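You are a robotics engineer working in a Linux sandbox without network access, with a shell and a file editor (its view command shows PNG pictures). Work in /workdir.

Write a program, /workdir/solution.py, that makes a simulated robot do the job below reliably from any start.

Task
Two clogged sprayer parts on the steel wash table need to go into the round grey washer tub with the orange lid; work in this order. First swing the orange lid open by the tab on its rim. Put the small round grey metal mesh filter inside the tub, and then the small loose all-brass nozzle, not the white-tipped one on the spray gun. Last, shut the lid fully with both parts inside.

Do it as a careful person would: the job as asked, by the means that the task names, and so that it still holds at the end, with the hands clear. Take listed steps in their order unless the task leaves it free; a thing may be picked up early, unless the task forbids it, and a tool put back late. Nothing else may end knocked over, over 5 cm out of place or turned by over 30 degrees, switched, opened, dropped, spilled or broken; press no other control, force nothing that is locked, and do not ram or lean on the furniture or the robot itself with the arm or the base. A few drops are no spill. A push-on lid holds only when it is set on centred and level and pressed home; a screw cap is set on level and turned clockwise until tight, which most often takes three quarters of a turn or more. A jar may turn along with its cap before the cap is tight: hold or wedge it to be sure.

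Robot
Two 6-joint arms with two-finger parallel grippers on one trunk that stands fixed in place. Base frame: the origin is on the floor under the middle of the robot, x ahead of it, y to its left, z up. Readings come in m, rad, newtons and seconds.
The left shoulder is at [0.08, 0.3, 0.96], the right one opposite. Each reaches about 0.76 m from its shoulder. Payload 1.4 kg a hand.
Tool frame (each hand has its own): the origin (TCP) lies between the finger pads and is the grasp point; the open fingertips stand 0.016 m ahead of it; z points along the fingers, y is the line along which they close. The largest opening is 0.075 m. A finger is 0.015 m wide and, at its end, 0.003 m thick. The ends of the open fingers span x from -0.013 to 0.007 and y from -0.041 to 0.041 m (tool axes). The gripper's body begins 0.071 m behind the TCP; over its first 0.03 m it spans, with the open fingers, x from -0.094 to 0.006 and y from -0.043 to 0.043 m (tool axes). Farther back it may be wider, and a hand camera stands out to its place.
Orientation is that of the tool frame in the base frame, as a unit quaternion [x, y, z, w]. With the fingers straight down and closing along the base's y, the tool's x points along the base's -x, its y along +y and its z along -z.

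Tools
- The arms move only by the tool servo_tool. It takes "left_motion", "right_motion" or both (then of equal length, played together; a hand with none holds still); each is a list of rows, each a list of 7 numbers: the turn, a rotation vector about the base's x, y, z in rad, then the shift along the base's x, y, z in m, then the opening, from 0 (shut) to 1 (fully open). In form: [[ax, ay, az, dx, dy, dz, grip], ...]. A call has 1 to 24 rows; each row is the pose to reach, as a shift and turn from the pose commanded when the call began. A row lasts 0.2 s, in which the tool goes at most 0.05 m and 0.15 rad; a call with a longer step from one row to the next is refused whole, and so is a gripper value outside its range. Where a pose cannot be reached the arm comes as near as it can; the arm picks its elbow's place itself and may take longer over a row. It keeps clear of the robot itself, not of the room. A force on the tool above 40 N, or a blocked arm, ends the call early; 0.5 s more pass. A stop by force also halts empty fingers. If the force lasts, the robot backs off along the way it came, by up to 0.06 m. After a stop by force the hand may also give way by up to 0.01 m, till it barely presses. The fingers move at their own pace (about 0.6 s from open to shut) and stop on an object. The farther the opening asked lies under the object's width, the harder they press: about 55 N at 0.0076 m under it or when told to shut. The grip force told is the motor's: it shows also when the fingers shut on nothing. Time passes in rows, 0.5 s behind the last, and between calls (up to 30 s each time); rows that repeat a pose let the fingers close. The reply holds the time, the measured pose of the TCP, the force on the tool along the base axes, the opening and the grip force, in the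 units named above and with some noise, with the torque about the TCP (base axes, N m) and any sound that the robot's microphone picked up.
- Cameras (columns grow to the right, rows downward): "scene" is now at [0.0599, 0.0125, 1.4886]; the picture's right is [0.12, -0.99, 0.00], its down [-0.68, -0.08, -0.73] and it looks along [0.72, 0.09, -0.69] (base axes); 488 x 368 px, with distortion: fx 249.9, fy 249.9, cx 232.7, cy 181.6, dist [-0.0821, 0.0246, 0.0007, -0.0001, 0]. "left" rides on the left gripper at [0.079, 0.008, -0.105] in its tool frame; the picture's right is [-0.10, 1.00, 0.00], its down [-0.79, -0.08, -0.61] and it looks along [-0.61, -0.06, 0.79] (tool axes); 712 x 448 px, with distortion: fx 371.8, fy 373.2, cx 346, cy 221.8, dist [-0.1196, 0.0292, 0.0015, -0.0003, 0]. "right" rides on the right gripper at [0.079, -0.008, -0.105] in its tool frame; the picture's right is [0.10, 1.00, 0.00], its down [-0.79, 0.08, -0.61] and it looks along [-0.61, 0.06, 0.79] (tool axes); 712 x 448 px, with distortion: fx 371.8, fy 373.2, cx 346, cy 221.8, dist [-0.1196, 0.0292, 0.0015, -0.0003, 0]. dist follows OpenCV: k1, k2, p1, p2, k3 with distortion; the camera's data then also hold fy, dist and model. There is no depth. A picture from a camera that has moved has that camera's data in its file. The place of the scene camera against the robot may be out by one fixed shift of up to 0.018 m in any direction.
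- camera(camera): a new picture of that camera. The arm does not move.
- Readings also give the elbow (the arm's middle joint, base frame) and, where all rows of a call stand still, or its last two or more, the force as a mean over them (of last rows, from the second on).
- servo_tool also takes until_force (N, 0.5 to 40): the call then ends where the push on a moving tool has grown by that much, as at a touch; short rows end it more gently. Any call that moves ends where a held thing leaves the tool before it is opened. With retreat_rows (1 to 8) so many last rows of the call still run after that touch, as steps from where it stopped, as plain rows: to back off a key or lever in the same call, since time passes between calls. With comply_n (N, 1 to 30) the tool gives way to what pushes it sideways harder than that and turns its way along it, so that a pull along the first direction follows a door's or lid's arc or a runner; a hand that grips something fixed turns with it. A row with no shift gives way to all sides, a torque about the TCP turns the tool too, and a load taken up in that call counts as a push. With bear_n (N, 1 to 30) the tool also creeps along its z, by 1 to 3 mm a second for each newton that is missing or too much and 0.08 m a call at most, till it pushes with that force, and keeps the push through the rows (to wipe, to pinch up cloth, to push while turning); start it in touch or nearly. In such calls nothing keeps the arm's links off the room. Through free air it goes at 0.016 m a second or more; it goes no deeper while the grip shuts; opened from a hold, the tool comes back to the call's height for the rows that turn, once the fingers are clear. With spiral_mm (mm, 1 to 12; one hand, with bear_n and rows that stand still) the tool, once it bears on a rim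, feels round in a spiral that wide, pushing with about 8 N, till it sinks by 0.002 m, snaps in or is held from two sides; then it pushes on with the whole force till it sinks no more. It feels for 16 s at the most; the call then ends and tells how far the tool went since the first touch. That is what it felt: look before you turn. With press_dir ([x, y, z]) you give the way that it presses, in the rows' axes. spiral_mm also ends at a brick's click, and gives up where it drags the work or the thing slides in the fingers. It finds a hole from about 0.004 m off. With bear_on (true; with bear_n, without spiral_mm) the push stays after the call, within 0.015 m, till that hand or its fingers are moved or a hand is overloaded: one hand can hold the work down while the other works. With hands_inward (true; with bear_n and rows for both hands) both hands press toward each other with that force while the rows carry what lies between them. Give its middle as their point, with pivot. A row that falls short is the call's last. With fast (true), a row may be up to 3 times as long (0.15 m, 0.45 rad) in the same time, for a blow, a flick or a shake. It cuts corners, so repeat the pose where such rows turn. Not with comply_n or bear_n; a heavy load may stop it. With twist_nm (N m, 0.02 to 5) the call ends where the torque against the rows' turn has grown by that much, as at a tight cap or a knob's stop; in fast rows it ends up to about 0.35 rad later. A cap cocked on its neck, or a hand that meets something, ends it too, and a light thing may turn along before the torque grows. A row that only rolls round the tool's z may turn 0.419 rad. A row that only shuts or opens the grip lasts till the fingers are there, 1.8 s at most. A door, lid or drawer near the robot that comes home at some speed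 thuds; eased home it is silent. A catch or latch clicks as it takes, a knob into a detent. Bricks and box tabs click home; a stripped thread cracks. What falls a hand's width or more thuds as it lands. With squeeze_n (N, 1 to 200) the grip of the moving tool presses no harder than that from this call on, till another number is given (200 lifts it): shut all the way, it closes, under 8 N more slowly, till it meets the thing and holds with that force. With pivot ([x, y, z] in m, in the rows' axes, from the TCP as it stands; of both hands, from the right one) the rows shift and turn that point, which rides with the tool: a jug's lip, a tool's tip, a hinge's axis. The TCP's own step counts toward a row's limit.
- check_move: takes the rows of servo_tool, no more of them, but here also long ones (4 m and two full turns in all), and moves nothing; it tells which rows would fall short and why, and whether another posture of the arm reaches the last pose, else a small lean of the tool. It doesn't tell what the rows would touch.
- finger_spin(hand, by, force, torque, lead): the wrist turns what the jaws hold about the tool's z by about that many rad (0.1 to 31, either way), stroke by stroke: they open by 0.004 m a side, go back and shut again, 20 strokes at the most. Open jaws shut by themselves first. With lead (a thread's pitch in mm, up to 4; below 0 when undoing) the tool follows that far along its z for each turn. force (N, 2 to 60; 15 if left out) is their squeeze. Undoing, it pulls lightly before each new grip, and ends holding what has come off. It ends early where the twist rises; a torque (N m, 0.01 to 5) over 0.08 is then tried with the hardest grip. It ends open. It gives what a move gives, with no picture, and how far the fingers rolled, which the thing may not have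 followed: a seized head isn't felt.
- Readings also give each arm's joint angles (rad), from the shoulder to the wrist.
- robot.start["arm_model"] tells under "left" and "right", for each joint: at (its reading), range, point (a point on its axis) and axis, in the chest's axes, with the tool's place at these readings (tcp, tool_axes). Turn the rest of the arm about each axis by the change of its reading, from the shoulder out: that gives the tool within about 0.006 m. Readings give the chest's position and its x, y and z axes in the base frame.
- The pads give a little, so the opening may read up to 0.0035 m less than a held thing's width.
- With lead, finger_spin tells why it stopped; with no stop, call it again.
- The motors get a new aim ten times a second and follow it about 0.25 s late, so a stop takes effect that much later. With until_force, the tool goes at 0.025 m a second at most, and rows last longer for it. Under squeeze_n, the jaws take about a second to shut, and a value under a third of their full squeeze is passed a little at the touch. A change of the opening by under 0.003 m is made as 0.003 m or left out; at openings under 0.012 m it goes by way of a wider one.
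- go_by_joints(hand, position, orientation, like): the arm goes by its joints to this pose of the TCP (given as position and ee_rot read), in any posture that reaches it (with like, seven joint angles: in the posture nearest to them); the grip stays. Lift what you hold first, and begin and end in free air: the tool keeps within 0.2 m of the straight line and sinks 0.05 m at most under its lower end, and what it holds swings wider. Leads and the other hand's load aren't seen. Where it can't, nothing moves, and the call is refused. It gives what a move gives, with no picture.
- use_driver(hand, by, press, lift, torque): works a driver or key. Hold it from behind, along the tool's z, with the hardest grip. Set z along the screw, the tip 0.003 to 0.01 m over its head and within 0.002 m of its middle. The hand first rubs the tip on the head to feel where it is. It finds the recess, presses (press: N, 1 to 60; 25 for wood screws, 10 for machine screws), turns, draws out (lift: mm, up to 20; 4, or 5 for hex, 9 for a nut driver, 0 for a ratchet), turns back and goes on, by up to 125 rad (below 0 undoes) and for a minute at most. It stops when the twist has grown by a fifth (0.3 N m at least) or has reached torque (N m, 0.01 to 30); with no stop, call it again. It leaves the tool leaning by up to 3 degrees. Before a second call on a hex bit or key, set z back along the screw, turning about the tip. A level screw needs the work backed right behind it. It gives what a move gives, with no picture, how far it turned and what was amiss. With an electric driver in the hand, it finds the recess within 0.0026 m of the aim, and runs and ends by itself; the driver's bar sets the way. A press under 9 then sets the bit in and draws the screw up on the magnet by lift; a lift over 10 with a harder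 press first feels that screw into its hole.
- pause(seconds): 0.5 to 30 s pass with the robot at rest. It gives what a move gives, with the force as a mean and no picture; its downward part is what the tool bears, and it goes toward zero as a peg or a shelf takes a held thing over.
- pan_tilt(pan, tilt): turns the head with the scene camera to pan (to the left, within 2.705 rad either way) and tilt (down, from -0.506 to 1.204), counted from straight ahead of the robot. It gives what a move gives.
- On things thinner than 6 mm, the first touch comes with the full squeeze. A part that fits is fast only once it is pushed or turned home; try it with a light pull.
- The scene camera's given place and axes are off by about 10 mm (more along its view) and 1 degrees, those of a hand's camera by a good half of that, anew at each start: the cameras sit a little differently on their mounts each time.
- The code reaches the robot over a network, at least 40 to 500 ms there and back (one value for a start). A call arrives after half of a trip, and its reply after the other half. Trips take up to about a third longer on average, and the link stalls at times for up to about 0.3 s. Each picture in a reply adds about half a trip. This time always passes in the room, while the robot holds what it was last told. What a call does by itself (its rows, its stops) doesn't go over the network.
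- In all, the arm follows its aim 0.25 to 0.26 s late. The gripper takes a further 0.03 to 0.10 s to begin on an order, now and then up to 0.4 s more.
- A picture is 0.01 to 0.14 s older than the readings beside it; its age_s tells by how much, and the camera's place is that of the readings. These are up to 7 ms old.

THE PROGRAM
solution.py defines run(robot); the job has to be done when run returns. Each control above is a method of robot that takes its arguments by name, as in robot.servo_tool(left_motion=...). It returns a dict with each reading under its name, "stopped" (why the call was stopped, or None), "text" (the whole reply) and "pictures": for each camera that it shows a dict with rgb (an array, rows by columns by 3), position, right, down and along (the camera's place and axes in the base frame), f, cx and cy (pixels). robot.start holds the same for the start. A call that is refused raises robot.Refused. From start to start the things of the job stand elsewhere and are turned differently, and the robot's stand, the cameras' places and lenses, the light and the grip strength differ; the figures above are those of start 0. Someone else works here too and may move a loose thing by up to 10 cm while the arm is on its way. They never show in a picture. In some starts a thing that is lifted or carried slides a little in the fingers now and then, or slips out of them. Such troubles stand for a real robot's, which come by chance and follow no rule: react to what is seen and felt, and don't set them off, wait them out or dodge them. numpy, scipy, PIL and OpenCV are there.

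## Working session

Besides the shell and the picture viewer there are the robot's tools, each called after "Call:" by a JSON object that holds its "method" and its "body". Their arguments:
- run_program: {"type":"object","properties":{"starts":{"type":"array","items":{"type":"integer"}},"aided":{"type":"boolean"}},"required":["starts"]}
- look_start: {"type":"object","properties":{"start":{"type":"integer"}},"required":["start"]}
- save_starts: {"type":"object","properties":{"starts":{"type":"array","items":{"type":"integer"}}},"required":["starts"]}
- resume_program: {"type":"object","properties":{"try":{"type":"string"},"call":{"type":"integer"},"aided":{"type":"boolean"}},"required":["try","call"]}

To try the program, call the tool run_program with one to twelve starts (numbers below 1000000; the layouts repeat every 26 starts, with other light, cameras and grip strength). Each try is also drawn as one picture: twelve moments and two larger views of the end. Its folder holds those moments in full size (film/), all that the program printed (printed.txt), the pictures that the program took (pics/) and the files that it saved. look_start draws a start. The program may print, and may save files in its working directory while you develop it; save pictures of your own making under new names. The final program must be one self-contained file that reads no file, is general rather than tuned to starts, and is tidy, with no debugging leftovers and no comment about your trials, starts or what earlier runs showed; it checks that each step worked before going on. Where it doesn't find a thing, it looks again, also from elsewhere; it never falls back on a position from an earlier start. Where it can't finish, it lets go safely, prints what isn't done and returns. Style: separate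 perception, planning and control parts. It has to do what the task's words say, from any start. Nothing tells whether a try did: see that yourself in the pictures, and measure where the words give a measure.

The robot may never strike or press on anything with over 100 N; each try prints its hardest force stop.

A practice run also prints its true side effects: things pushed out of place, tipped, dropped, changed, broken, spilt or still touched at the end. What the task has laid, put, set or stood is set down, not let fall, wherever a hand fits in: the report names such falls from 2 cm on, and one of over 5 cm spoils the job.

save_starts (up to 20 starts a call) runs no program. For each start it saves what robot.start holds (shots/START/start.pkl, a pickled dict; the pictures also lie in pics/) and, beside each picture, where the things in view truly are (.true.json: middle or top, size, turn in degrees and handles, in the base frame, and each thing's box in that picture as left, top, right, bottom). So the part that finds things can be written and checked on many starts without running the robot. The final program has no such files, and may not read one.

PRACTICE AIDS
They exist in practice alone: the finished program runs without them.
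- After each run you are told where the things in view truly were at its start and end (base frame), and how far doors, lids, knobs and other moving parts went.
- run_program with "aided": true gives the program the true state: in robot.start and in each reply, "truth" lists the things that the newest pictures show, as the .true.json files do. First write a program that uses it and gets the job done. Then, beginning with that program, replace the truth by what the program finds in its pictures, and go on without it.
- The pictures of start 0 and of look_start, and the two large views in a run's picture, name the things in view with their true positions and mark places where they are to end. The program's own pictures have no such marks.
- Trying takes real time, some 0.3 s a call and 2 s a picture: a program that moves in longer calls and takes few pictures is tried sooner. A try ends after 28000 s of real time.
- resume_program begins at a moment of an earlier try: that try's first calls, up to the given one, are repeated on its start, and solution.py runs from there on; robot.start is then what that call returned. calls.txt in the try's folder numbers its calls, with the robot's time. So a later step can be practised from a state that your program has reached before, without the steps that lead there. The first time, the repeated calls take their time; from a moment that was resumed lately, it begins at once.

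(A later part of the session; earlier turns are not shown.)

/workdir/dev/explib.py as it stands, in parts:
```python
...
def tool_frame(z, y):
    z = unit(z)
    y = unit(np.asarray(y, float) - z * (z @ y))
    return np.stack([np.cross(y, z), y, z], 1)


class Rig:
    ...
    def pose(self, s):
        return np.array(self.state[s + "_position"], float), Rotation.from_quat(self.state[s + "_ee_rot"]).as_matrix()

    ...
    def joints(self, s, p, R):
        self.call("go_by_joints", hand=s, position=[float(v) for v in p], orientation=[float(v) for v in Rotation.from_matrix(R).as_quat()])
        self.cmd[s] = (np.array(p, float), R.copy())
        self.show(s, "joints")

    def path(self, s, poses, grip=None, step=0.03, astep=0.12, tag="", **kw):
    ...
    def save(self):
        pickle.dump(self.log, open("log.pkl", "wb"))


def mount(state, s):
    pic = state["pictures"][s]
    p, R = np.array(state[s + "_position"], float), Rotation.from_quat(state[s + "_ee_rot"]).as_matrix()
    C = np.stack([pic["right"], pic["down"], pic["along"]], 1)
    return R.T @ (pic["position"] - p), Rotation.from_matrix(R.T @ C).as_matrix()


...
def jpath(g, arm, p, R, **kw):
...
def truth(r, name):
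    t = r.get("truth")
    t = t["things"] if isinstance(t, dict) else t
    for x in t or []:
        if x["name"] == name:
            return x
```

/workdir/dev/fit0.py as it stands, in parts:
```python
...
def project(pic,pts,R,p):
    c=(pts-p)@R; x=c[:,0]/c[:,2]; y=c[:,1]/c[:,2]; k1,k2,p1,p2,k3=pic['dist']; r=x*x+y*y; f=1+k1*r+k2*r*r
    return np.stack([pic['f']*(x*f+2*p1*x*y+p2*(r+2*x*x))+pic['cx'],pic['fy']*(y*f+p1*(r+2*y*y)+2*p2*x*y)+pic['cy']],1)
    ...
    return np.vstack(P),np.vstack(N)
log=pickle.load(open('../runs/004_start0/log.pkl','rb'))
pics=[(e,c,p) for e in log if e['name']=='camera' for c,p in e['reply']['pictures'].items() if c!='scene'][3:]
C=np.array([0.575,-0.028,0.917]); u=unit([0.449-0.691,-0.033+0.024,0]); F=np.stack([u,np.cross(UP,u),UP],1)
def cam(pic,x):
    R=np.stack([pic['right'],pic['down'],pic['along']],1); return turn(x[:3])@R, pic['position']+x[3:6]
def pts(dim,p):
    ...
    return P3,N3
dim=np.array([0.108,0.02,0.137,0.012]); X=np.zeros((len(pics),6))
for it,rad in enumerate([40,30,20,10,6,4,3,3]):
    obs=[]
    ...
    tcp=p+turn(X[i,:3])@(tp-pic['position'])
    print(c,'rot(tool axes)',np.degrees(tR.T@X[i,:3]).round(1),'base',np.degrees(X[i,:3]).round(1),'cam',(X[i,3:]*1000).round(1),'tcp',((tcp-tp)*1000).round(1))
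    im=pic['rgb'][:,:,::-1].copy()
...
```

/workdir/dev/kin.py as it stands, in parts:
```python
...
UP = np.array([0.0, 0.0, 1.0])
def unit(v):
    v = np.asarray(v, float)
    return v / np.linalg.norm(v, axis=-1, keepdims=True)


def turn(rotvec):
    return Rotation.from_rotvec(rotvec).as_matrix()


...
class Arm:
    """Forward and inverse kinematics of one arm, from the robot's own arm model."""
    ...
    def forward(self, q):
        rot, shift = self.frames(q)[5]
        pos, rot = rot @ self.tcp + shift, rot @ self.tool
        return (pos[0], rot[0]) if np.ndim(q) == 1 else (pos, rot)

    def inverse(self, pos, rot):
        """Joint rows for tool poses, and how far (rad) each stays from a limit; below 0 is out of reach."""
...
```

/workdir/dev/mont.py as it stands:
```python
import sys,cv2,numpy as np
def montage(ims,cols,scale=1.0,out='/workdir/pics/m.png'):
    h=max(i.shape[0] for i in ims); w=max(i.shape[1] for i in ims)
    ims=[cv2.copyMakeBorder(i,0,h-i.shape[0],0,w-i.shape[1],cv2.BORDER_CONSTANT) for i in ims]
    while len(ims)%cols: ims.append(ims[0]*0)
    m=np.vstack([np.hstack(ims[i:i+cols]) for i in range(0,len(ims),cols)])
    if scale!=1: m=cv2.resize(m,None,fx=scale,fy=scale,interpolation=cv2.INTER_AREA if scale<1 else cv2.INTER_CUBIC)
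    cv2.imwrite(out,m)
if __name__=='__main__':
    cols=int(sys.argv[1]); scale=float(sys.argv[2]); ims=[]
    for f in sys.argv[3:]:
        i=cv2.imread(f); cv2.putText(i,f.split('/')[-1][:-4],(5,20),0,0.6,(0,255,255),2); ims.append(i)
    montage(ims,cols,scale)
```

View /workdir/pics/m.png

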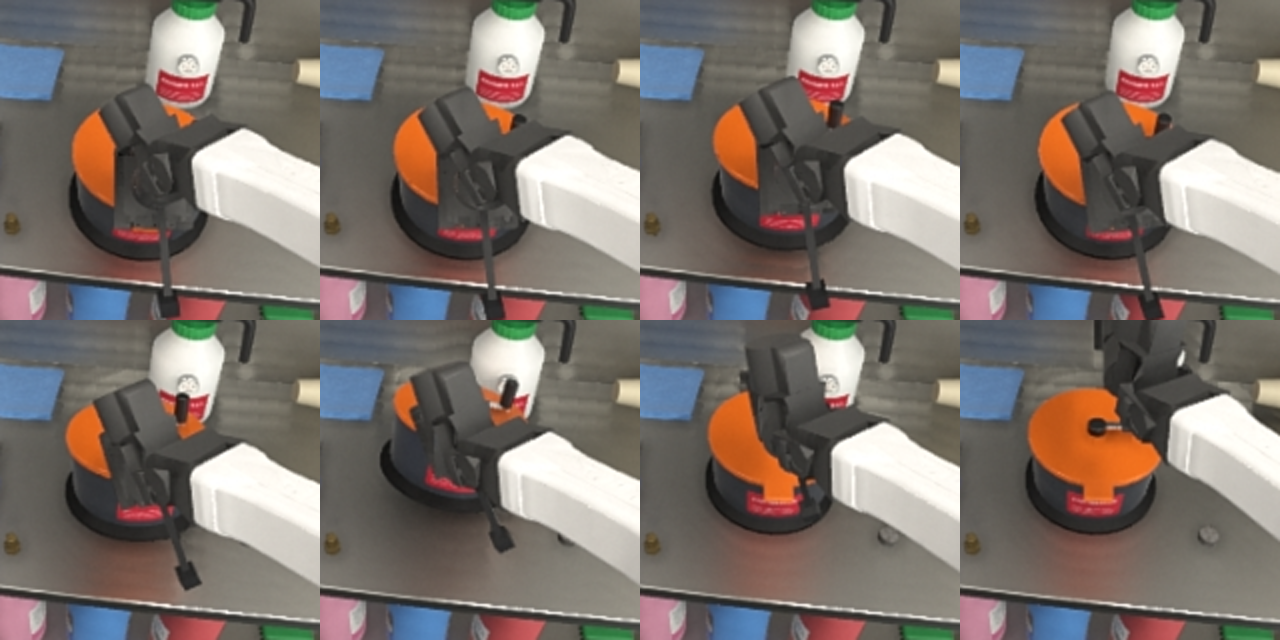

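```bash
cd /workdir/dev; grep "  lid" ../runs/005_start0/printed.txt | head -8; python3 - <<'E'
src=open('fit0.py').read()
src=src.replace("004_start0","005_start0").replace("if c!='scene'][3:]","if c!='scene'][2:5]").replace("dim=np.array([0.108,0.02,0.137,0.012])","dim=np.array([0.112,0.02,0.14,0.010])").replace("[40,30,20,10,6,4,3,3]","[25,20,15,10,6,4,3,3]")
src=src[:src.index("ims=[]\nfor i")]
exec(src)
ims=[]
for i,(e,c,pic) in enumerate(pics):
    R,p=cam(pic,X[i]); tp,tR=e['pose'][c]
    tcp=p+turn(X[i,:3])@(tp-pic['position'])
    print(c,'rot(tool axes)',np.degrees(tR.T@X[i,:3]).round(1),'cam',(X[i,3:]*1000).round(1),'tcp',((tcp-tp)*1000).round(1))
    im=cv2.resize((255*(pic['rgb'][:,:,::-1]/255.)**0.6).astype(np.uint8),None,fx=2,fy=2,interpolation=cv2.INTER_CUBIC)
    t=np.linspace(0,2*np.pi,90)
    for r,z,col in ((0.117,0.8,(0,255,0)),(0.117,0.81,(0,255,255)),(0.105,0.81,(255,0,0)),(0.105,0.91,(255,0,255))):
        for q in project(pic,np.c_[C[0]+r*np.cos(t),C[1]+r*np.sin(t),0*t+z],R,p): cv2.circle(im,tuple(np.round(2*q+.5).astype(int)),1,col,-1)
    ims.append(im[:480,200:1200])
montage([ims[0],ims[2]],1)
E
```

```text
   lid 0.0 [0.691, -0.024, 0.914] []
   lid 0.1 [0.691, -0.022, 0.914] []
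   lid 0.1 [0.702, -0.018, 0.914] []
   lid 0.1 [0.693, -0.022, 0.914] []
   lid 0.1 [0.746, 0.012, 0.913] []
   lid 0.1 [0.795, -0.008, 0.914] []
   lid -0.0 [0.773, -0.003, 0.914] []
   lid -0.0 [0.773, -0.003, 0.914] []
[0.112 0.02  0.14  0.01 ] 1.1468588124630796
[0.112 0.02  0.14  0.01 ] 0.6998934411317085
[0.112 0.02  0.14  0.01 ] 0.5335366327781993
[0.1126 0.0222 0.1383 0.0083] 0.301775289708372
[0.1123 0.0222 0.1379 0.0081] 0.3286302662865744
[0.1122 0.0222 0.1377 0.008 ] 0.3687960123381939
[0.1121 0.0222 0.1376 0.0078] 0.3053608934586193
[0.1121 0.0223 0.1375 0.0077] 0.086628064298434
right rot(tool axes) [ 1.   2.2 -4.9] cam [ 2.4 -8.7  4.4] tcp [-0.3 -4.  -0.7]
right rot(tool axes) [ 0.8  2.4 -5.3] cam [ 1.1 -8.3  4.8] tcp [-1.9 -2.8 -0.8]
right rot(tool axes) [ 1.1  2.5 -4.2] cam [ 0.6 -3.1  4.9] tcp [-2.4  0.5 -0.8]
```

View /workdir/pics/m.png

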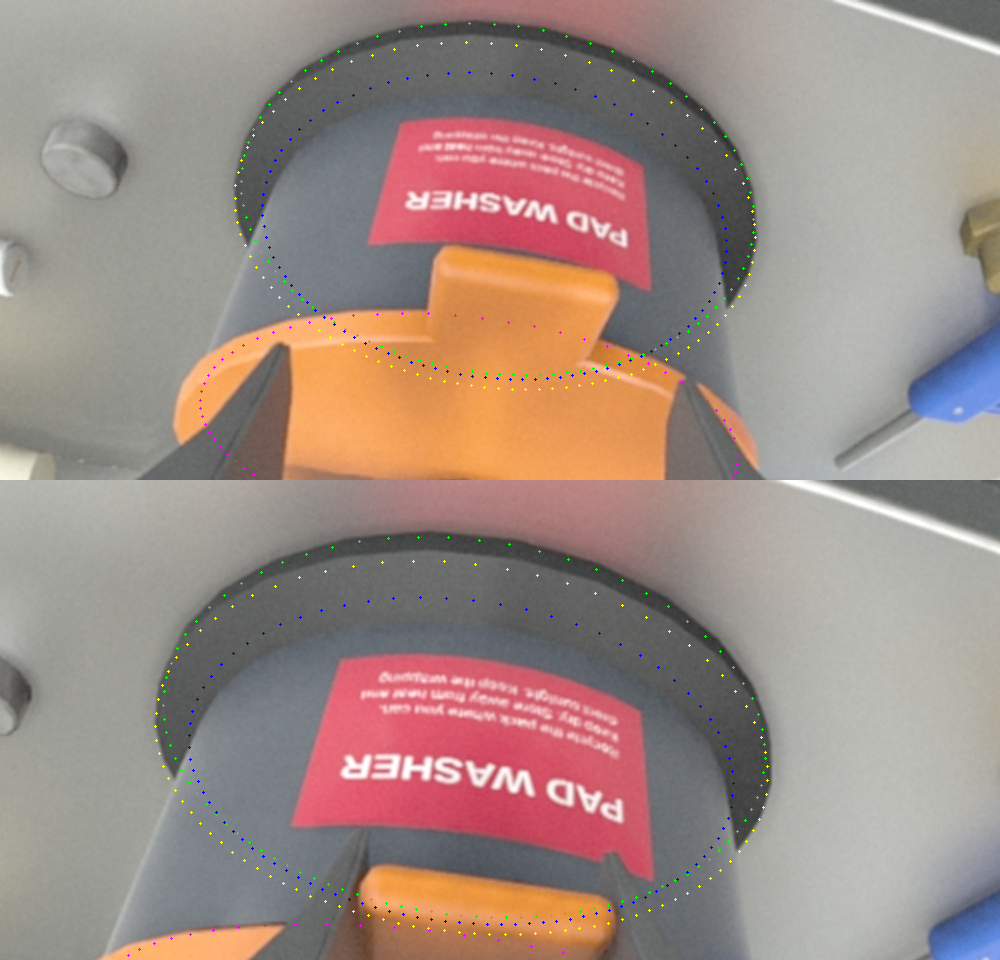

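```bash
cd /workdir/dev; cat >> kin.py <<'E'

    def jacobian(self, q):
        """Tool speed (shift, then turn) for each joint's speed."""
        frames = self.frames(q)
        tcp = self.forward(q)[0]
        columns = []
        for (rot, shift), point, axis in zip(frames, self.points, self.axes):
            axis = rot[0] @ axis
            columns.append(np.r_[np.cross(axis, tcp - rot[0] @ point - shift[0]), axis])
        return np.array(columns).T
E
python3 - <<'E'
exec(open('kin.py').read())
import pickle
d=pickle.load(open('../shots/0/start.pkl','rb'))
A=Arm(d,'right')
log=pickle.load(open('../runs/005_start0/log.pkl','rb'))
np.set_printoptions(linewidth=200,suppress=True)
for e in log[:36]:
    r=e['reply']
    if e['name']!='servo_tool' or 'right_motion' not in e['kw']: continue
    q=np.array(r['right_joint angles'])[A.JOINTS]; qc,_=A.inverse(*e['cmd']['right'])
    tau=A.jacobian(q).T@np.r_[r['right_wrist_force'],r['right_torque']]
    print(e['tag'].ljust(6),(qc-q).round(3),(-tau).round(2),(-tau/(qc-q)).round(0))
E
```

```text
       [ 0.001 -0.012  0.015 -0.014  0.006  0.002] [ 0.6   0.53  0.71  0.28 -0.23  0.01] [551. -46.  48. -19. -40.   5.]
       [-0.004 -0.015  0.014 -0.016 -0.002  0.003] [-0.28 -0.16  1.02  0.55  0.13 -0.04] [ 74.  11.  74. -34. -63. -11.]
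       [ 0.005  0.011 -0.006  0.002 -0.003 -0.007] [ 0.44 -1.06 -2.31 -1.62 -0.08  0.09] [  97.  -99.  402. -701.   23.  -13.]
       [-0.003  0.012  0.004 -0.005 -0.007 -0.008] [-0.39  0.66  0.66  0.25  0.09 -0.08] [120.  57. 176. -46. -13.  10.]
       [-0.     0.008 -0.003  0.004  0.013 -0.004] [-0.07  0.43  0.36  0.13  0.1  -0.11] [ 289.   56. -110.   36.    8.   28.]
       [-0.     0.008 -0.003  0.004  0.013 -0.004] [-0.32  0.46  0.31  0.06  0.13 -0.11] [1417.   60.  -94.   17.   11.   30.]
arc10  [ 0.013 -0.065 -0.014  0.002  0.073 -0.036] [ 0.74 -3.7  -0.67  1.26  0.62 -0.61] [ 55.  57.  48. 520.   8.  17.]
arc20  [ 0.015 -0.097 -0.045 -0.042  0.082 -0.055] [ 0.44 -5.18 -0.33  2.22  1.06 -0.84] [ 30.  54.   7. -53.  13.  15.]
arc30  [ 0.012 -0.099 -0.051 -0.091  0.096 -0.062] [ 0.73 -6.51 -3.76 -0.19  1.01 -0.73] [63. 66. 73.  2. 11. 12.]
arc40  [ 0.011 -0.134 -0.093 -0.283  0.15  -0.115] [ 0.56 -3.58 -3.13 -0.77  0.36 -0.65] [53. 27. 34.  3.  2.  6.]
arc50  [-0.007 -0.141 -0.027 -0.234  0.096  0.035] [-0.41 -3.31 -2.79 -0.94  0.08 -0.22] [ 61.  23. 105.   4.   1.  -6.]
arc60  [-0.02  -0.177  0.019 -0.255  0.059  0.088] [-1.23 -1.84 -1.59 -0.68 -0.12  0.34] [ 62.  10. -84.   3.  -2.   4.]
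arc70  [-0.044 -0.051 -0.053 -0.257  0.027 -0.031] [ 0.23 -0.21 -0.14 -0.07 -0.03  0.07] [-5.  4.  3.  0. -1. -2.]
arc80  [-0.003  0.014 -0.013 -0.01  -0.007 -0.009] [ 0.51  0.47 -1.75 -1.03 -1.03  0.2 ] [-155.   35.  131.  102.  145.  -23.]
arc90  [-0.004  0.019 -0.014 -0.009 -0.012 -0.012] [ 0.56  1.17 -0.53 -0.3  -0.87  0.17] [-151.   62.   39.   34.   76.  -14.]
arc100 [-0.004  0.018 -0.009 -0.011 -0.012 -0.007] [ 0.53  2.19  0.76  0.3  -0.53  0.21] [-132.  124.  -82.  -26.   43.  -32.]
```

```bash
cd /workdir/dev && cat >> explib.py <<'E'


K = np.array([80, 80, 80, 10, 10, 10.0])


def qread(g, arm):
    return np.array(g.state[arm.side + "_joint angles"])[arm.JOINTS]


def loaded(arm, q, F, tip=0.0):
    p, R = arm.forward(q)
    return arm.forward(q + arm.jacobian(q).T @ np.r_[F, np.cross(R[:, 2] * tip, F)] / K)


def spring(g, arm):
    q = qread(g, arm); qc, _ = arm.inverse(*g.cmd[arm.side])
    w = np.linalg.solve(arm.jacobian(q).T, K * (qc - q))
    print("      dq", (qc - q).round(3), "spring wrench", w.round(1), [l for l in g.state["text"].split("\n") if not l.startswith(("left", "right", "chest", "head", "clock", "stops"))])
E
cat > exp3.py <<'E'

def arc(P, u, phi, pitch):
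    a = np.cross(UP, u)
    p = P + 0.241 * (math.cos(phi) * u + math.sin(phi) * UP) + 0.003 * (math.cos(phi) * UP - math.sin(phi) * u)
    return p, tool_frame(-u * math.cos(pitch) - UP * math.sin(pitch), -a)


def pitch_of(phi):
    return np.radians(np.interp(np.degrees(phi), [0, 40, 95], [65, 25, -15]))


def hold_pose(C, u, theta, tilt):
    out = turn([0, 0, theta]) @ u
    z = -out * math.sin(tilt) - UP * math.cos(tilt)
    R = tool_frame(z, -out)
    tip = C + 0.110 * out; tip[2] = 0.815
    return tip - 0.016 * z, R, out


def run(robot):
    g = Rig(robot)
    A = {s: Arm(robot.start, s) for s in ("left", "right")}
    M = {s: mount(robot.start, s) for s in A}
    lid = truth(robot.start, "pad washer lid")
    P = np.array(lid["pivot"]); u = unit((np.array(lid["handles"][0]) - P) * [1, 1, 0]); C = P + 0.116 * u
    def now():
        r = g.pic("scene"); t = truth(r, "pad washer lid"); b = truth(r, "pad washer")
        print("   lid", t and t["now"], t and t["pivot"], b and b["tilt"])
        return t["now"] if t else 0
    try:
        for s in ("left", "right"):
            p, R = g.cmd[s]
            r = g.path(s, [(p + [0, 0, 0.05], R), (p + [0.05, 0, 0.2], turn([0, -0.9, 0]) @ R)])
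        hp, hR, out = hold_pose(C, u, math.radians(-62), math.radians(38))
        g.joints("left", hp + 0.05 * out + [0, 0, 0.15], turn(np.cross(out, UP) * -0.3) @ hR)
        g.path("left", [(hp + 0.025 * out + [0, 0, 0.035], hR)], grip=0.0)
        g.pic("left")
        g.path("left", [(hp - 0.006 * out + [0, 0, 0.03], hR)], step=0.01)
        g.path("left", [(hp - 0.006 * out + [0, 0, -0.005], hR)], step=0.01)
        spring(g, A["left"]); g.pic("left")
        qh = qread(g, A["left"])
        for f in (5, 10, 15):
            g.path("left", [loaded(A["left"], qh, -f * UP - 0.25 * f * out, 0.016)], step=0.01, tag="hold%d" % f)
            spring(g, A["left"])
        g.pic("left"); now()
        p, R = arc(P, u, 0, pitch_of(0))
        g.joints("right", p - 0.06 * R[:, 2], R)
        g.path("right", [(p - [0, 0, 0.004], R)], step=0.015)
        g.path("right", [g.cmd["right"]] * 3, grip=0.0, squeeze_n=60)
        g.pic("right")
        q0 = qread(g, A["right"]); z0 = g.pose("right")[0][2]
        for f in range(4, 32, 2):
            r = g.path("right", [loaded(A["right"], q0, f * UP + 0.1 * f * u)], step=0.01, tag="lift%d" % f)
            spring(g, A["right"]); print("      left at", g.state["left_position"], g.state["left_wrist_force"])
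            if g.pose("right")[0][2] > z0 + 0.025 or r["stopped"]:
                break
        if now() > 2:
            g.path("left", [(hp, hR), (hp + 0.04 * out + [0, 0, 0.05], hR)])
            jpath(g, A["left"], [0.45, 0.35, 1.1], tool_frame([1, 0, -0.3], [0, 1, 0]))
            d0 = now()
            for d in np.arange(d0, 94, 12):
                g.path("right", [arc(P, u, f, pitch_of(f)) for f in np.radians(np.linspace(d, min(d + 12, 94), 5)[1:])], tag="arc%d" % (d + 12))
                spring(g, A["right"]); now()
    finally:
        g.save()
E
cat kin.py explib.py exp3.py > ../solution.py
cat > chk.py <<'E'
exec(open('kin.py').read()+open('explib.py').read()+open('exp3.py').read())
d=pickle.load(open('../shots/0/start.pkl','rb'))
A={s:Arm(d,s) for s in ('left','right')}
P=np.array([0.691,-0.024,0.914]);u=unit([0.449-0.691,-0.033+0.024,0]);C=P+0.116*u
hp, hR, out = hold_pose(C, u, math.radians(-62), math.radians(38))
print(hp,hR,A['left'].inverse(hp,hR),A['left'].inverse(hp+ 0.05 * out + [0, 0, 0.15], turn(np.cross(out, UP) * -0.3) @ hR),(turn(np.cross(out, UP) * -0.3) @ hR)[:,2])
hR=hR@turn([0,0,np.pi]);print(A['left'].inverse(hp,hR))
E
python3 chk.py
```

```text
[0.51491976 0.0753465  0.82760817] [[ 8.64889998e-01  3.95551016e-01  3.09038324e-01]
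 [ 5.01961445e-01 -6.81542619e-01 -5.32479452e-01]
 [ 2.77555756e-17  6.15661475e-01 -7.88010754e-01]] (array([ 0.40822408,  0.57670488,  1.92166203,  0.08219256,  1.19605985,
       -2.09842928]), np.float64(-0.03893927690407484)) (array([ 0.25796728,  0.11083347,  2.09902056,  0.1385641 ,  0.9502916 ,
       -2.09092001]), np.float64(-0.03143000616003189)) [ 0.41212891 -0.71010667 -0.57087502]
(array([0.2522791 , 0.7639106 , 1.5758237 , 0.30007752, 1.1168966 ,
       0.89630628]), np.float64(1.081986598264468))
```

```bash
cd /workdir/dev && sed -i 's/R = tool_frame(z, -out)/R = tool_frame(z, out)/' exp3.py && cat kin.py explib.py exp3.py > ../solution.py
```

```text
(no output)
```

Call:
{"method": "run_program", "body": {"starts": [0], "aided": true}}

```text
start 0: the program ran to its end; ended at 35 s after 32 calls; force stops 0; side effects: pad washer is still touched; pad washer lid is still touched; pad washer lid does not stay where it was left; pad washer does not stay where it was left; picture: runs/006_start0/film.png
truly, at the start (base frame, m): pad washer lid middle [0.57, -0.028, 0.917], turned to -0.0 degrees (shut 0.0, open 95.0); foam cannon mesh filter middle [0.555, -0.209, 0.808], turned 47.0 degrees; pad washer middle [0.577, -0.028, 0.855], turned -88.0 degrees; air blow gun middle [0.6, 0.302, 0.812], turned 61.0 degrees; air blow gun trigger middle [0.562, 0.295, 0.812], turned to -0.0 degrees (shut 0.0, open 18.0); wash sponge middle [0.5, -0.48, 0.817]; forty degree nozzle middle [0.64, -0.285, 0.816], turned 90.0 degrees; pad washer crank middle [0.576, -0.065, 0.945], turned to -0.0 degrees (shut 0.0, open 360.0); spray gun trigger middle [0.584, -0.618, 0.816], turned to -0.0 degrees (shut 0.0, open 18.0); spray gun middle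 [0.577, -0.495, 0.816], turned 86.0 degrees
truly, at the end (base frame, m): pad washer lid middle [0.574, -0.027, 0.921], turned to 0.2 degrees (shut 0.0, open 95.0); foam cannon mesh filter middle [0.555, -0.209, 0.808], turned 47.0 degrees; pad washer middle [0.58, -0.028, 0.858], turned -87.0 degrees; clogged brass nozzle middle [0.488, 0.168, 0.817], turned -63.0 degrees; pad washer crank middle [0.581, -0.063, 0.95], turned to 0.0 degrees (shut 0.0, open 360.0); air blow gun middle [0.6, 0.302, 0.812], turned 61.0 degrees; air blow gun trigger middle [0.562, 0.295, 0.812], turned to -0.0 degrees (shut 0.0, open 18.0); forty degree nozzle middle [0.64, -0.285, 0.816], turned 90.0 degrees; pump foamer middle [0.862, -0.1, 0.907], turned -90.0 degrees; microfiber towel middle [0.875, 0.24, 0.803], its own corners [[0.961, 0.153, 0.801], [0.962, 0.16, 0.803], [0.957, 0.159, 0.804], [0.953, 0.157, 0.806]], 27% lying open; foam soap jug middle [0.59, 0.031, 0.442], turned 98.0 degrees; foamer head middle [0.87, -0.104, 0.992], turned -90.0 degrees; car shampoo jug middle [0.592, 0.228, 0.443], turned 80.0 degrees
truly, parts that move: pad washer lid turns from 0 (shut) to 95 (open) degrees: -0 at the start, -0 to 0.2 on the way, 0.2 at the end; air blow gun trigger turns from 0 (shut) to 18 (open) degrees: -0 at the start, -0 to -0 on the way, -0 at the end; pad washer crank turns from 0 (shut) to 360 (open) degrees: -0 at the start, -0 to -0 on the way, 0 at the end; spray gun trigger turns from 0 (shut) to 18 (open) degrees: -0 at the start, -0 to -0 on the way, -0 at the end; foamer vent button slides from 0 (shut) to 3 (open) mm: -0 at the start, -0 to -0 on the way, -0 at the end
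 -0.13, -0.13] w 0.0445 54.7 stop None
      dq [ 0.002 -0.085 -0.052 -0.061  0.008 -0.   ] spring wrench [-2.1 -1.3 14.4  0.3 -0.2  0.1] []
      left at [0.5161, 0.0769, 0.8246] [-1.2, 2.5, 12.2]
lift18 right t 28.7 p [ 0.4504 -0.0279  0.9235] err mm [-23.3 -17.  -70.2] deg [-7.2 10.5  0. ] F [10.3, 9.3, -13.7] T [-0.21, -0.05, -0.2] w 0.0445 54.2 stop None
      dq [ 0.003 -0.094 -0.057 -0.068  0.011  0.   ] spring wrench [-2.7 -1.6 15.7  0.3 -0.4  0.1] []
      left at [0.5161, 0.0769, 0.8246] [-1.1, 1.8, 12.2]
lift20 right t 29.6 p [ 0.4504 -0.0276  0.9236] err mm [-25.2 -18.3 -79. ] deg [-7.9 11.6  0.1] F [2.2, 1.1, -17.3] T [0.1, -0.13, -0.15] w 0.0445 54.5 stop None
      dq [ 0.003 -0.106 -0.064 -0.075  0.013  0.   ] spring wrench [-2.9 -1.6 17.7  0.3 -0.4  0.1] []
      left at [0.5161, 0.0769, 0.8246] [-1.2, 2.6, 11.5]
lift22 right t 30.5 p [ 0.4504 -0.0275  0.9238] err mm [-27.  -19.7 -87.8] deg [-8.8 12.8  0.1] F [-5.1, -5.0, -22.9] T [0.2, -0.06, -0.04] w 0.0445 54.7 stop None
      dq [ 0.004 -0.117 -0.07  -0.084  0.014 -0.002] spring wrench [-3.6 -2.  19.4  0.4 -0.5  0.1] []
      left at [0.516, 0.0769, 0.8246] [-2.2, 2.1, 12.2]
lift24 right t 31.5 p [ 0.4506 -0.0277  0.9243] err mm [-28.5 -21.3 -96.3] deg [-9.6 14.   0.1] F [1.3, 0.3, -21.9] T [0.1, -0.05, -0.1] w 0.0445 54.3 stop None
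      dq [ 0.005 -0.128 -0.078 -0.091  0.015 -0.002] spring wrench [-3.8 -2.  21.4  0.4 -0.5  0.1] []
      left at [0.516, 0.0768, 0.8247] [-2.6, 1.2, 12.2]
lift26 right t 32.4 p [ 0.4508 -0.0279  0.9253] err mm [ -29.8  -22.8 -104.5] deg [-10.3  15.1   0.1] F [0.0, -1.8, -23.1] T [0.19, -0.04, -0.07] w 0.0445 54.1 stop None
      dq [ 0.007 -0.139 -0.085 -0.099  0.017 -0.001] spring wrench [-4.  -1.6 23.3  0.3 -0.5  0.1] []
      left at [0.516, 0.0768, 0.8247] [-2.5, 1.8, 13.0]
lift28 right t 33.3 p [ 0.4519 -0.0281  0.9272] err mm [ -30.   -24.2 -111.9] deg [-11.   16.    0.1] F [7.3, 5.0, -21.5] T [0.13, 0.16, -0.04] w 0.0445 54.0 stop None
      dq [ 0.008 -0.146 -0.09  -0.104  0.016 -0.001] spring wrench [-4.  -1.4 24.7  0.3 -0.4  0.1] []
      left at [0.5159, 0.0762, 0.8253] [-2.1, 2.4, 12.9]
lift30 right t 34.2 p [ 0.4543 -0.0275  0.9322] err mm [ -28.9  -24.7 -116.2] deg [-11.4  16.3  -0.2] F [4.5, 1.3, -25.4] T [0.17, 0.13, -0.02] w 0.0442 52.5 stop None
      dq [ 0.01  -0.148 -0.095 -0.102  0.014 -0.001] spring wrench [-2.8 -0.  26.3 -0.1  0.1  0. ] []
      left at [0.516, 0.0756, 0.8275] [-1.0, 1.9, 12.7]
   lid 0.2 [0.695, -0.021, 0.915] 2
```

```bash
cd /workdir/runs/006_start0; cut -c1-165 printed.txt | sed -n 3,28p; ls pics/*.png | tr '\n' ' '; cd pics;  python3 /workdir/dev/mont.py 2 0.8 $(ls *_left.png | sed -n '2p;4p') $(ls *_right.png | sed -n 2p) $(ls *_scene.png | tail -1)
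```

```text
joints left t 6.6 p [0.4887 0.1202 0.9773] err mm [-1.1  1.6 -0.3] deg [0.6 0.1 0.1] F [1.6, 0.3, 0.4] T [0.14, 0.04, 0.06] w 0.0751 0.1 stop None
 left t 8.1 p [0.501 0.099 0.865] err mm [-1.4  2.   2.4] deg [-0.4 -0.3  0.1] F [-3.4, -0.3, 0.7] T [0.03, 0.0, 0.01] w 0.0 38.4 stop None
 left t 9.8 p [0.5166 0.0721 0.8624] err mm [-1.3  1.9  4.8] deg [-0.6 -0.5 -0.1] F [-0.7, 0.9, 0.6] T [-0.05, -0.11, -0.08] w 0.0 38.5 stop None
 left t 11.4 p [0.5229 0.0726 0.8403] err mm [ 5.   2.4 17.7] deg [-0.6 -1.3  0.3] F [-0.2, 0.7, 3.4] T [0.0, 0.09, -0.05] w 0.0 38.7 stop None
      dq [ 0.009  0.033  0.008 -0.018  0.007  0.001] spring wrench [ 4.2 -2.8 -6.2 -0.3  0.3 -0.3] []
hold5 left t 12.8 p [0.5165 0.0757 0.8269] err mm [ 5.8 -3.4 11.1] deg [-1.3 -1.6 -0.1] F [-5.9, 2.7, 3.4] T [0.01, -0.12, 0.0] w 0.0 38.1 stop None
      dq [ 0.     0.013  0.009  0.014  0.014 -0.005] spring wrench [-0.4  0.  -2.4 -0.1 -0.1  0. ] []
hold10 left t 14.1 p [0.5166 0.0762 0.8256] err mm [ 19.  -10.2  33.2] deg [-4.3 -4.7 -0.3] F [2.1, 1.4, 7.0] T [0.02, -0.04, 0.1] w 0.0 38.2 stop None
      dq [ 0.005  0.043  0.021  0.041  0.049 -0.014] spring wrench [ 2.1 -1.3 -7.1  0.1  0.3 -0.2] []
hold15 left t 15.3 p [0.5163 0.077  0.8244] err mm [ 33.1 -17.3  54.1] deg [-7.4 -7.8 -0.2] F [-1.7, 1.9, 12.5] T [-0.02, -0.02, -0.02] w 0.0 38.4 stop None
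      dq [ 0.009  0.071  0.037  0.067  0.087 -0.026] spring wrench [  2.4  -2.3 -12.    0.1   0.3  -0.2] []
   lid -0.0 [0.691, -0.024, 0.914] 0
joints right t 17.3 p [ 0.4226 -0.0318  0.9698] err mm [-2.2  2.1 -1.6] deg [ 0.2 -0.1  0.5] F [-3.8, -3.9, -3.5] T [0.09, -0.02, 0.06] w 0.0751 0.1 stop None
 right t 19.0 p [ 0.4507 -0.0316  0.9207] err mm [0.5 1.4 7.7] deg [ 0.4 -1.  -0.3] F [-2.1, -0.5, 1.1] T [-0.05, 0.04, -0.1] w 0.0751 0.1 stop None
 right t 20.5 p [ 0.4502 -0.0301  0.9181] err mm [0.  2.9 5.1] deg [ 0.8 -0.5 -0.2] F [1.1, 2.4, 2.3] T [-0.19, 0.02, -0.13] w 0.0445 54.7 stop None
lift4 right t 22.1 p [ 0.4501 -0.0295  0.9197] err mm [ -6.1  -4.6 -15. ] deg [-1.5  2.4  0.1] F [2.8, 3.0, -1.8] T [-0.07, -0.03, -0.08] w 0.0445 54.5 stop None
      dq [ 0.001 -0.022 -0.014 -0.014  0.003  0.   ] spring wrench [-0.1  0.2  4.  -0.   0.1 -0. ] []
      left at [0.5162, 0.0769, 0.8245] [-1.8, 3.5, 11.9]
lift6 right t 23.1 p [ 0.4494 -0.0279  0.9206] err mm [ -9.7  -5.3 -22.2] deg [-2.3  3.4  0.2] F [8.1, 6.9, -3.4] T [-0.05, 0.09, 0.02] w 0.0445 54.5 stop None
      dq [-0.001 -0.031 -0.02  -0.022  0.002 -0.001] spring wrench [ 0.1 -0.2  5.6  0.   0.1  0. ] []
      left at [0.5162, 0.0769, 0.8245] [-1.8, 2.2, 12.4]
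lift8 right t 24.0 p [ 0.4495 -0.0281  0.9205] err mm [-12.4  -7.6 -30.5] deg [-3.2  4.7  0.2] F [-1.3, -1.6, -7.3] T [0.03, -0.07, -0.07] w 0.0445 54.6 stop None
      dq [-0.    -0.042 -0.028 -0.029  0.003 -0.001] spring wrench [-0.1 -0.2  7.6  0.   0.1  0. ] []
      left at [0.5162, 0.0769, 0.8245] [-1.6, 1.7, 12.6]
lift10 right t 24.9 p [ 0.4499 -0.0284  0.9209] err mm [-14.6 -10.  -38.4] deg [-4.   5.9  0.1] F [-7.3, -7.3, -12.5] T [-0.04, -0.12, -0.11] w 0.0445 54.5 stop None
      dq [ 0.002 -0.053 -0.033 -0.037  0.006 -0.   ] spring wrench [-1.4 -0.6  9.   0.1 -0.2  0. ] []
pics/000_left.png pics/000_right.png pics/000_scene.png pics/006_left.png pics/010_left.png pics/014_left.png pics/015_scene.png pics/019_right.png pics/037_scene.png 
```

View /workdir/pics/m.png

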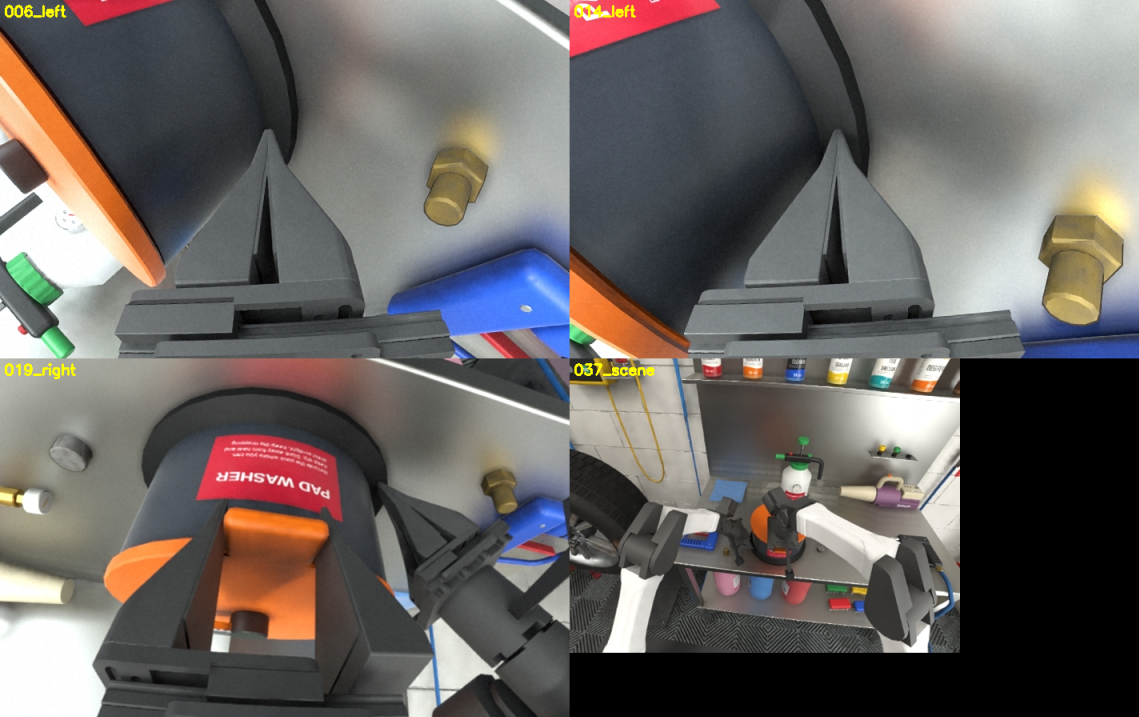

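```bash
cd /workdir/dev && python3 - <<'E'
s=open('exp3.py').read()
s=s.replace("for f in (5, 10, 15):","for f in (5, 10, 18, 28):").replace("math.radians(-62)","math.radians(-52)").replace("range(4, 32, 2)","range(4, 48, 3)")
s=s.replace("        g.save()","        g.save(); print('.' * 3000)")
open('exp3.py','w').write(s)
E
cat kin.py explib.py exp3.py > ../solution.py
```

```text
(no output)
```

Call:
{"method": "run_program", "body": {"starts": [0,26,52], "aided": true}}

```text
start 0: the program ran to its end; ended at 52 s after 44 calls; force stops 0; side effects: pad washer was pushed out of place; pad washer lid is still touched; picture: runs/007_start0/film.png
truly, at the start (base frame, m): pad washer lid middle [0.57, -0.028, 0.917], turned to -0.0 degrees (shut 0.0, open 95.0); foam cannon mesh filter middle [0.555, -0.209, 0.808], turned 47.0 degrees; pad washer middle [0.577, -0.028, 0.855], turned -88.0 degrees; air blow gun middle [0.6, 0.302, 0.812], turned 61.0 degrees; air blow gun trigger middle [0.562, 0.295, 0.812], turned to -0.0 degrees (shut 0.0, open 18.0); wash sponge middle [0.5, -0.48, 0.817]; forty degree nozzle middle [0.64, -0.285, 0.816], turned 90.0 degrees; pad washer crank middle [0.576, -0.065, 0.945], turned to -0.0 degrees (shut 0.0, open 360.0); spray gun trigger middle [0.584, -0.618, 0.816], turned to -0.0 degrees (shut 0.0, open 18.0); spray gun middle [0.577, -0.495, 0.816], turned 86.0 degrees
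truly, at the end (base frame, m): pad washer lid middle [0.792, 0.046, 0.992], turned to 38.6 degrees (shut 0.0, open 95.0); pad washer middle [0.772, 0.04, 0.855], turned -74.0 degrees; clogged brass nozzle middle [0.488, 0.168, 0.817], turned -63.0 degrees; sprung scrubbing wheel middle [0.749, 0.033, 0.928], slid to -0.0 (shut 0.0, open 0.024); pad washer crank middle [0.824, 0.017, 1.01], turned to 1.6 degrees (shut 0.0, open 360.0); foamer head middle [0.882, -0.11, 0.992], turned -97.0 degrees; foamer pump middle [0.882, -0.105, 1.113], slid to -0.0 (shut 0.0, open 0.055); foamer thumb trigger middle [0.877, -0.145, 1.053], slid to -0.0 (shut 0.0, open 0.003); pump foamer middle [0.874, -0.104, 0.907], turned -97.0 degrees; air blow gun middle [0.6, 0.302, 0.812], turned 61.0 degrees; air blow gun trigger middle [0.562, 0.295, 0.812], turned to -0.0 degrees (shut 0.0, open 18.0); microfiber towel middle [0.875, 0.24, 0.803], its own corners [[0.961, 0.153, 0.801], [0.962, 0.16, 0.803], [0.957, 0.159, 0.804], [0.953, 0.157, 0.806]], 27% lying open; glass cleaner spray bottle middle [0.913, -0.023, 1.447], turned -74.0 degrees; tar remover spray bottle middle [0.914, 0.132, 1.447], turned -82.0 degrees
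truly, parts that move: pad washer lid turns from 0 (shut) to 95 (open) degrees: -0 at the start, -0 to 39.4 on the way, 38.6 at the end; air blow gun trigger turns from 0 (shut) to 18 (open) degrees: -0 at the start, -0 to -0 on the way, -0 at the end; pad washer crank turns from 0 (shut) to 360 (open) degrees: -0 at the start, -0 to 1.6 on the way, 1.6 at the end; spray gun trigger turns from 0 (shut) to 18 (open) degrees: -0 at the start, -0 to -0 on the way, -0 at the end; foamer vent button slides from 0 (shut) to 3 (open) mm: -0 at the start, -0 to -0 on the way, -0 at the end; foamer pump slides from 0 (shut) to 55 (open) mm: -0 at the start, -0 to -0 on the way, -0 at the end; sprung scrubbing wheel slides from 0 (shut) to 24 (open) mm: -0 at the start, -0 to -0 on the way, -0 at the end; foamer thumb trigger slides from 0 (shut) to 3 (open) mm: -0 at the start, -0 to -0 on the way, -0 at the end
..........................................................................................................................................................................................................................................................................................................................................................................................................................................................................................................................................................................................................................................................................................................................................................................................................................................................................................................................................................................................................................................................................................................................................................................................................................................................................................................................................................................................................................................................................................................................................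.........................................................................................................................................................................................................................................................................................................................................................................................................................................................................................................................................................................................................................................................................................................................................................................................................................................................................................................................................................................................................................................................

start 26: the program ran to its end; ended at 67 s after 47 calls; force stops 0; side effects: pad washer was pushed out of place; pad washer lid is still touched; picture: runs/007_start26/film.png
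truly, at the start (base frame, m): pad washer lid middle [0.57, -0.028, 0.917], turned to -0.0 degrees (shut 0.0, open 95.0); foam cannon mesh filter middle [0.555, -0.209, 0.808], turned 47.0 degrees; pad washer middle [0.577, -0.028, 0.855], turned -88.0 degrees; clogged brass nozzle middle [0.488, 0.168, 0.817], turned -63.0 degrees; air blow gun middle [0.6, 0.302, 0.812], turned 61.0 degrees; air blow gun trigger middle [0.562, 0.295, 0.812], turned to -0.0 degrees (shut 0.0, open 18.0); wash sponge middle [0.5, -0.48, 0.817]; forty degree nozzle middle [0.64, -0.285, 0.816], turned 90.0 degrees; pad washer crank middle [0.576, -0.065, 0.945], turned to -0.0 degrees (shut 0.0, open 360.0); spray gun trigger middle [0.584, -0.618, 0.816], turned to -0.0 degrees (shut 0.0, open 18.0); spray gun middle [0.577, -0.495, 0.816], turned 86.0 degrees
truly, at the end (base frame, m): pad washer lid middle [0.732, -0.026, 1.035], turned to 82.2 degrees (shut 0.0, open 95.0); pad washer middle [0.636, 0.005, 0.855], turned -108.0 degrees; clogged brass nozzle middle [0.488, 0.168, 0.817], turned -63.0 degrees; sprung scrubbing wheel middle [0.658, -0.002, 1.019], slid to -0.0 (shut 0.0, open 0.024); foamer pump middle [0.87, -0.1, 1.113], slid to -0.0 (shut 0.0, open 0.055); foamer thumb trigger middle [0.87, -0.14, 1.053], slid to -0.0 (shut 0.0, open 0.003); foamer head middle [0.87, -0.104, 0.992], turned -90.0 degrees; pump foamer middle [0.862, -0.1, 0.907], turned -90.0 degrees; glass cleaner spray bottle middle [0.913, -0.023, 1.447], turned -74.0 degrees; tar remover spray bottle middle [0.914, 0.132, 1.447], turned -82.0 degrees; spray sealant spray bottle middle [0.915, -0.177, 1.447], turned -90.0 degrees; air blow gun middle [0.6, 0.302, 0.812], turned 61.0 degrees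; air blow gun trigger middle [0.562, 0.295, 0.812], turned to -0.0 degrees (shut 0.0, open 18.0); spray trigger middle [0.903, 0.01, 1.511], turned to -0.0 degrees (shut 0.0, open 18.0); wheel cleaner spray bottle middle [0.915, 0.288, 1.447], turned -90.0 degrees
truly, parts that move: pad washer lid turns from 0 (shut) to 95 (open) degrees: -0 at the start, -0 to 82.2 on the way, 82.2 at the end; air blow gun trigger turns from 0 (shut) to 18 (open) degrees: -0 at the start, -0 to -0 on the way, -0 at the end; pad washer crank turns from 0 (shut) to 360 (open) degrees: -0 at the start, -0 to 3.2 on the way, 3.2 at the end; spray gun trigger turns from 0 (shut) to 18 (open) degrees: -0 at the start, -0 to -0 on the way, -0 at the end; foamer vent button slides from 0 (shut) to 3 (open) mm: -0 at the start, -0 to -0 on the way, -0 at the end; foamer thumb trigger slides from 0 (shut) to 3 (open) mm: -0 at the start, -0 to -0 on the way, -0 at the end; foamer pump slides from 0 (shut) to 55 (open) mm: -0 at the start, -0 to -0 on the way, -0 at the end; sprung scrubbing wheel slides from 0 (shut) to 24 (open) mm: -0 at the start, -0 to -0 on the way, -0 at the end
................................................................................................................................................................................................................................................................................................................................................................................................................................................................................................................................................................................................................................................................................................................................................................................................................................................................................................................................................................................................................................................................................................................................................................................................................................................................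...................................................................................................................................................................................................................................................................................................................................................................................................................................................................................................................................................................................................................................................................................................................................................................................................................................................................................................................................................................................................................................................................................................................................................................................................................................................................................................................................

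start 52: the program ran to its end; ended at 59 s after 44 calls; force stops 0; side effects: pad washer was pushed out of place; picture: runs/007_start52/film.png
truly, at the start (base frame, m): pad washer lid middle [0.57, -0.028, 0.917], turned to -0.0 degrees (shut 0.0, open 95.0); foam cannon mesh filter middle [0.555, -0.209, 0.808], turned 47.0 degrees; pad washer middle [0.577, -0.028, 0.855], turned -88.0 degrees; clogged brass nozzle middle [0.488, 0.168, 0.817], turned -63.0 degrees; air blow gun middle [0.6, 0.302, 0.812], turned 61.0 degrees; air blow gun trigger middle [0.562, 0.295, 0.812], turned to -0.0 degrees (shut 0.0, open 18.0); wash sponge middle [0.5, -0.48, 0.817]; forty degree nozzle middle [0.64, -0.285, 0.816], turned 90.0 degrees; pad washer crank middle [0.576, -0.065, 0.945], turned to -0.0 degrees (shut 0.0, open 360.0); spray gun trigger middle [0.584, -0.618, 0.816], turned to -0.0 degrees (shut 0.0, open 18.0); spray gun middle [0.577, -0.495, 0.816], turned 86.0 degrees
truly, at the end (base frame, m): pad washer lid middle [0.777, 0.005, 1.017], turned to 56.8 degrees (shut 0.0, open 95.0); pad washer middle [0.727, 0.005, 0.855], turned -89.0 degrees; clogged brass nozzle middle [0.488, 0.168, 0.817], turned -63.0 degrees; sprung scrubbing wheel middle [0.714, 0.004, 0.97], slid to -0.0 (shut 0.0, open 0.024); foamer pump middle [0.883, -0.107, 1.113], slid to -0.0 (shut 0.0, open 0.055); foamer head middle [0.883, -0.112, 0.992], turned -90.0 degrees; pump foamer middle [0.875, -0.107, 0.908], turned -90.0 degrees; air blow gun middle [0.6, 0.302, 0.812], turned 61.0 degrees; air blow gun trigger middle [0.562, 0.295, 0.812], turned to -0.0 degrees (shut 0.0, open 18.0); glass cleaner spray bottle middle [0.913, -0.023, 1.447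], turned -74.0 degrees; tar remover spray bottle middle [0.914, 0.132, 1.447], turned -82.0 degrees; spray sealant spray bottle middle [0.915, -0.177, 1.447], turned -90.0 degrees; microfiber towel middle [0.875, 0.24, 0.803], its own corners [[0.961, 0.153, 0.801], [0.962, 0.16, 0.803], [0.957, 0.159, 0.804], [0.953, 0.157, 0.806]], 27% lying open
truly, parts that move: pad washer lid turns from 0 (shut) to 95 (open) degrees: -0 at the start, -0 to 56.8 on the way, 56.8 at the end; air blow gun trigger turns from 0 (shut) to 18 (open) degrees: -0 at the start, -0 to -0 on the way, -0 at the end; pad washer crank turns from 0 (shut) to 360 (open) degrees: -0 at the start, -0 to 15.6 on the way, 15.6 at the end; spray gun trigger turns from 0 (shut) to 18 (open) degrees: -0 at the start, -0 to -0 on the way, -0 at the end; foamer vent button slides from 0 (shut) to 3 (open) mm: -0 at the start, -0 to -0 on the way, -0 at the end; foamer pump slides from 0 (shut) to 55 (open) mm: -0 at the start, -0 to -0 on the way, -0 at the end; sprung scrubbing wheel slides from 0 (shut) to 24 (open) mm: -0 at the start, -0 to -0 on the way, -0 at the end
.......................................................................................................................................................................................................................................................................................................................................................................................................................................................................................................................................................................................................................................................................................................................................................................................................................................................................................................................................................................................................................................................................................................................................................................................................................................................................................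............................................................................................................................................................................................................................................................................................................................................................................................................................................................................................................................................................................................................................................................................................................................................................................................................................................................................................................................................................................................................................................................................................................................................................................................................................................................................................................
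```

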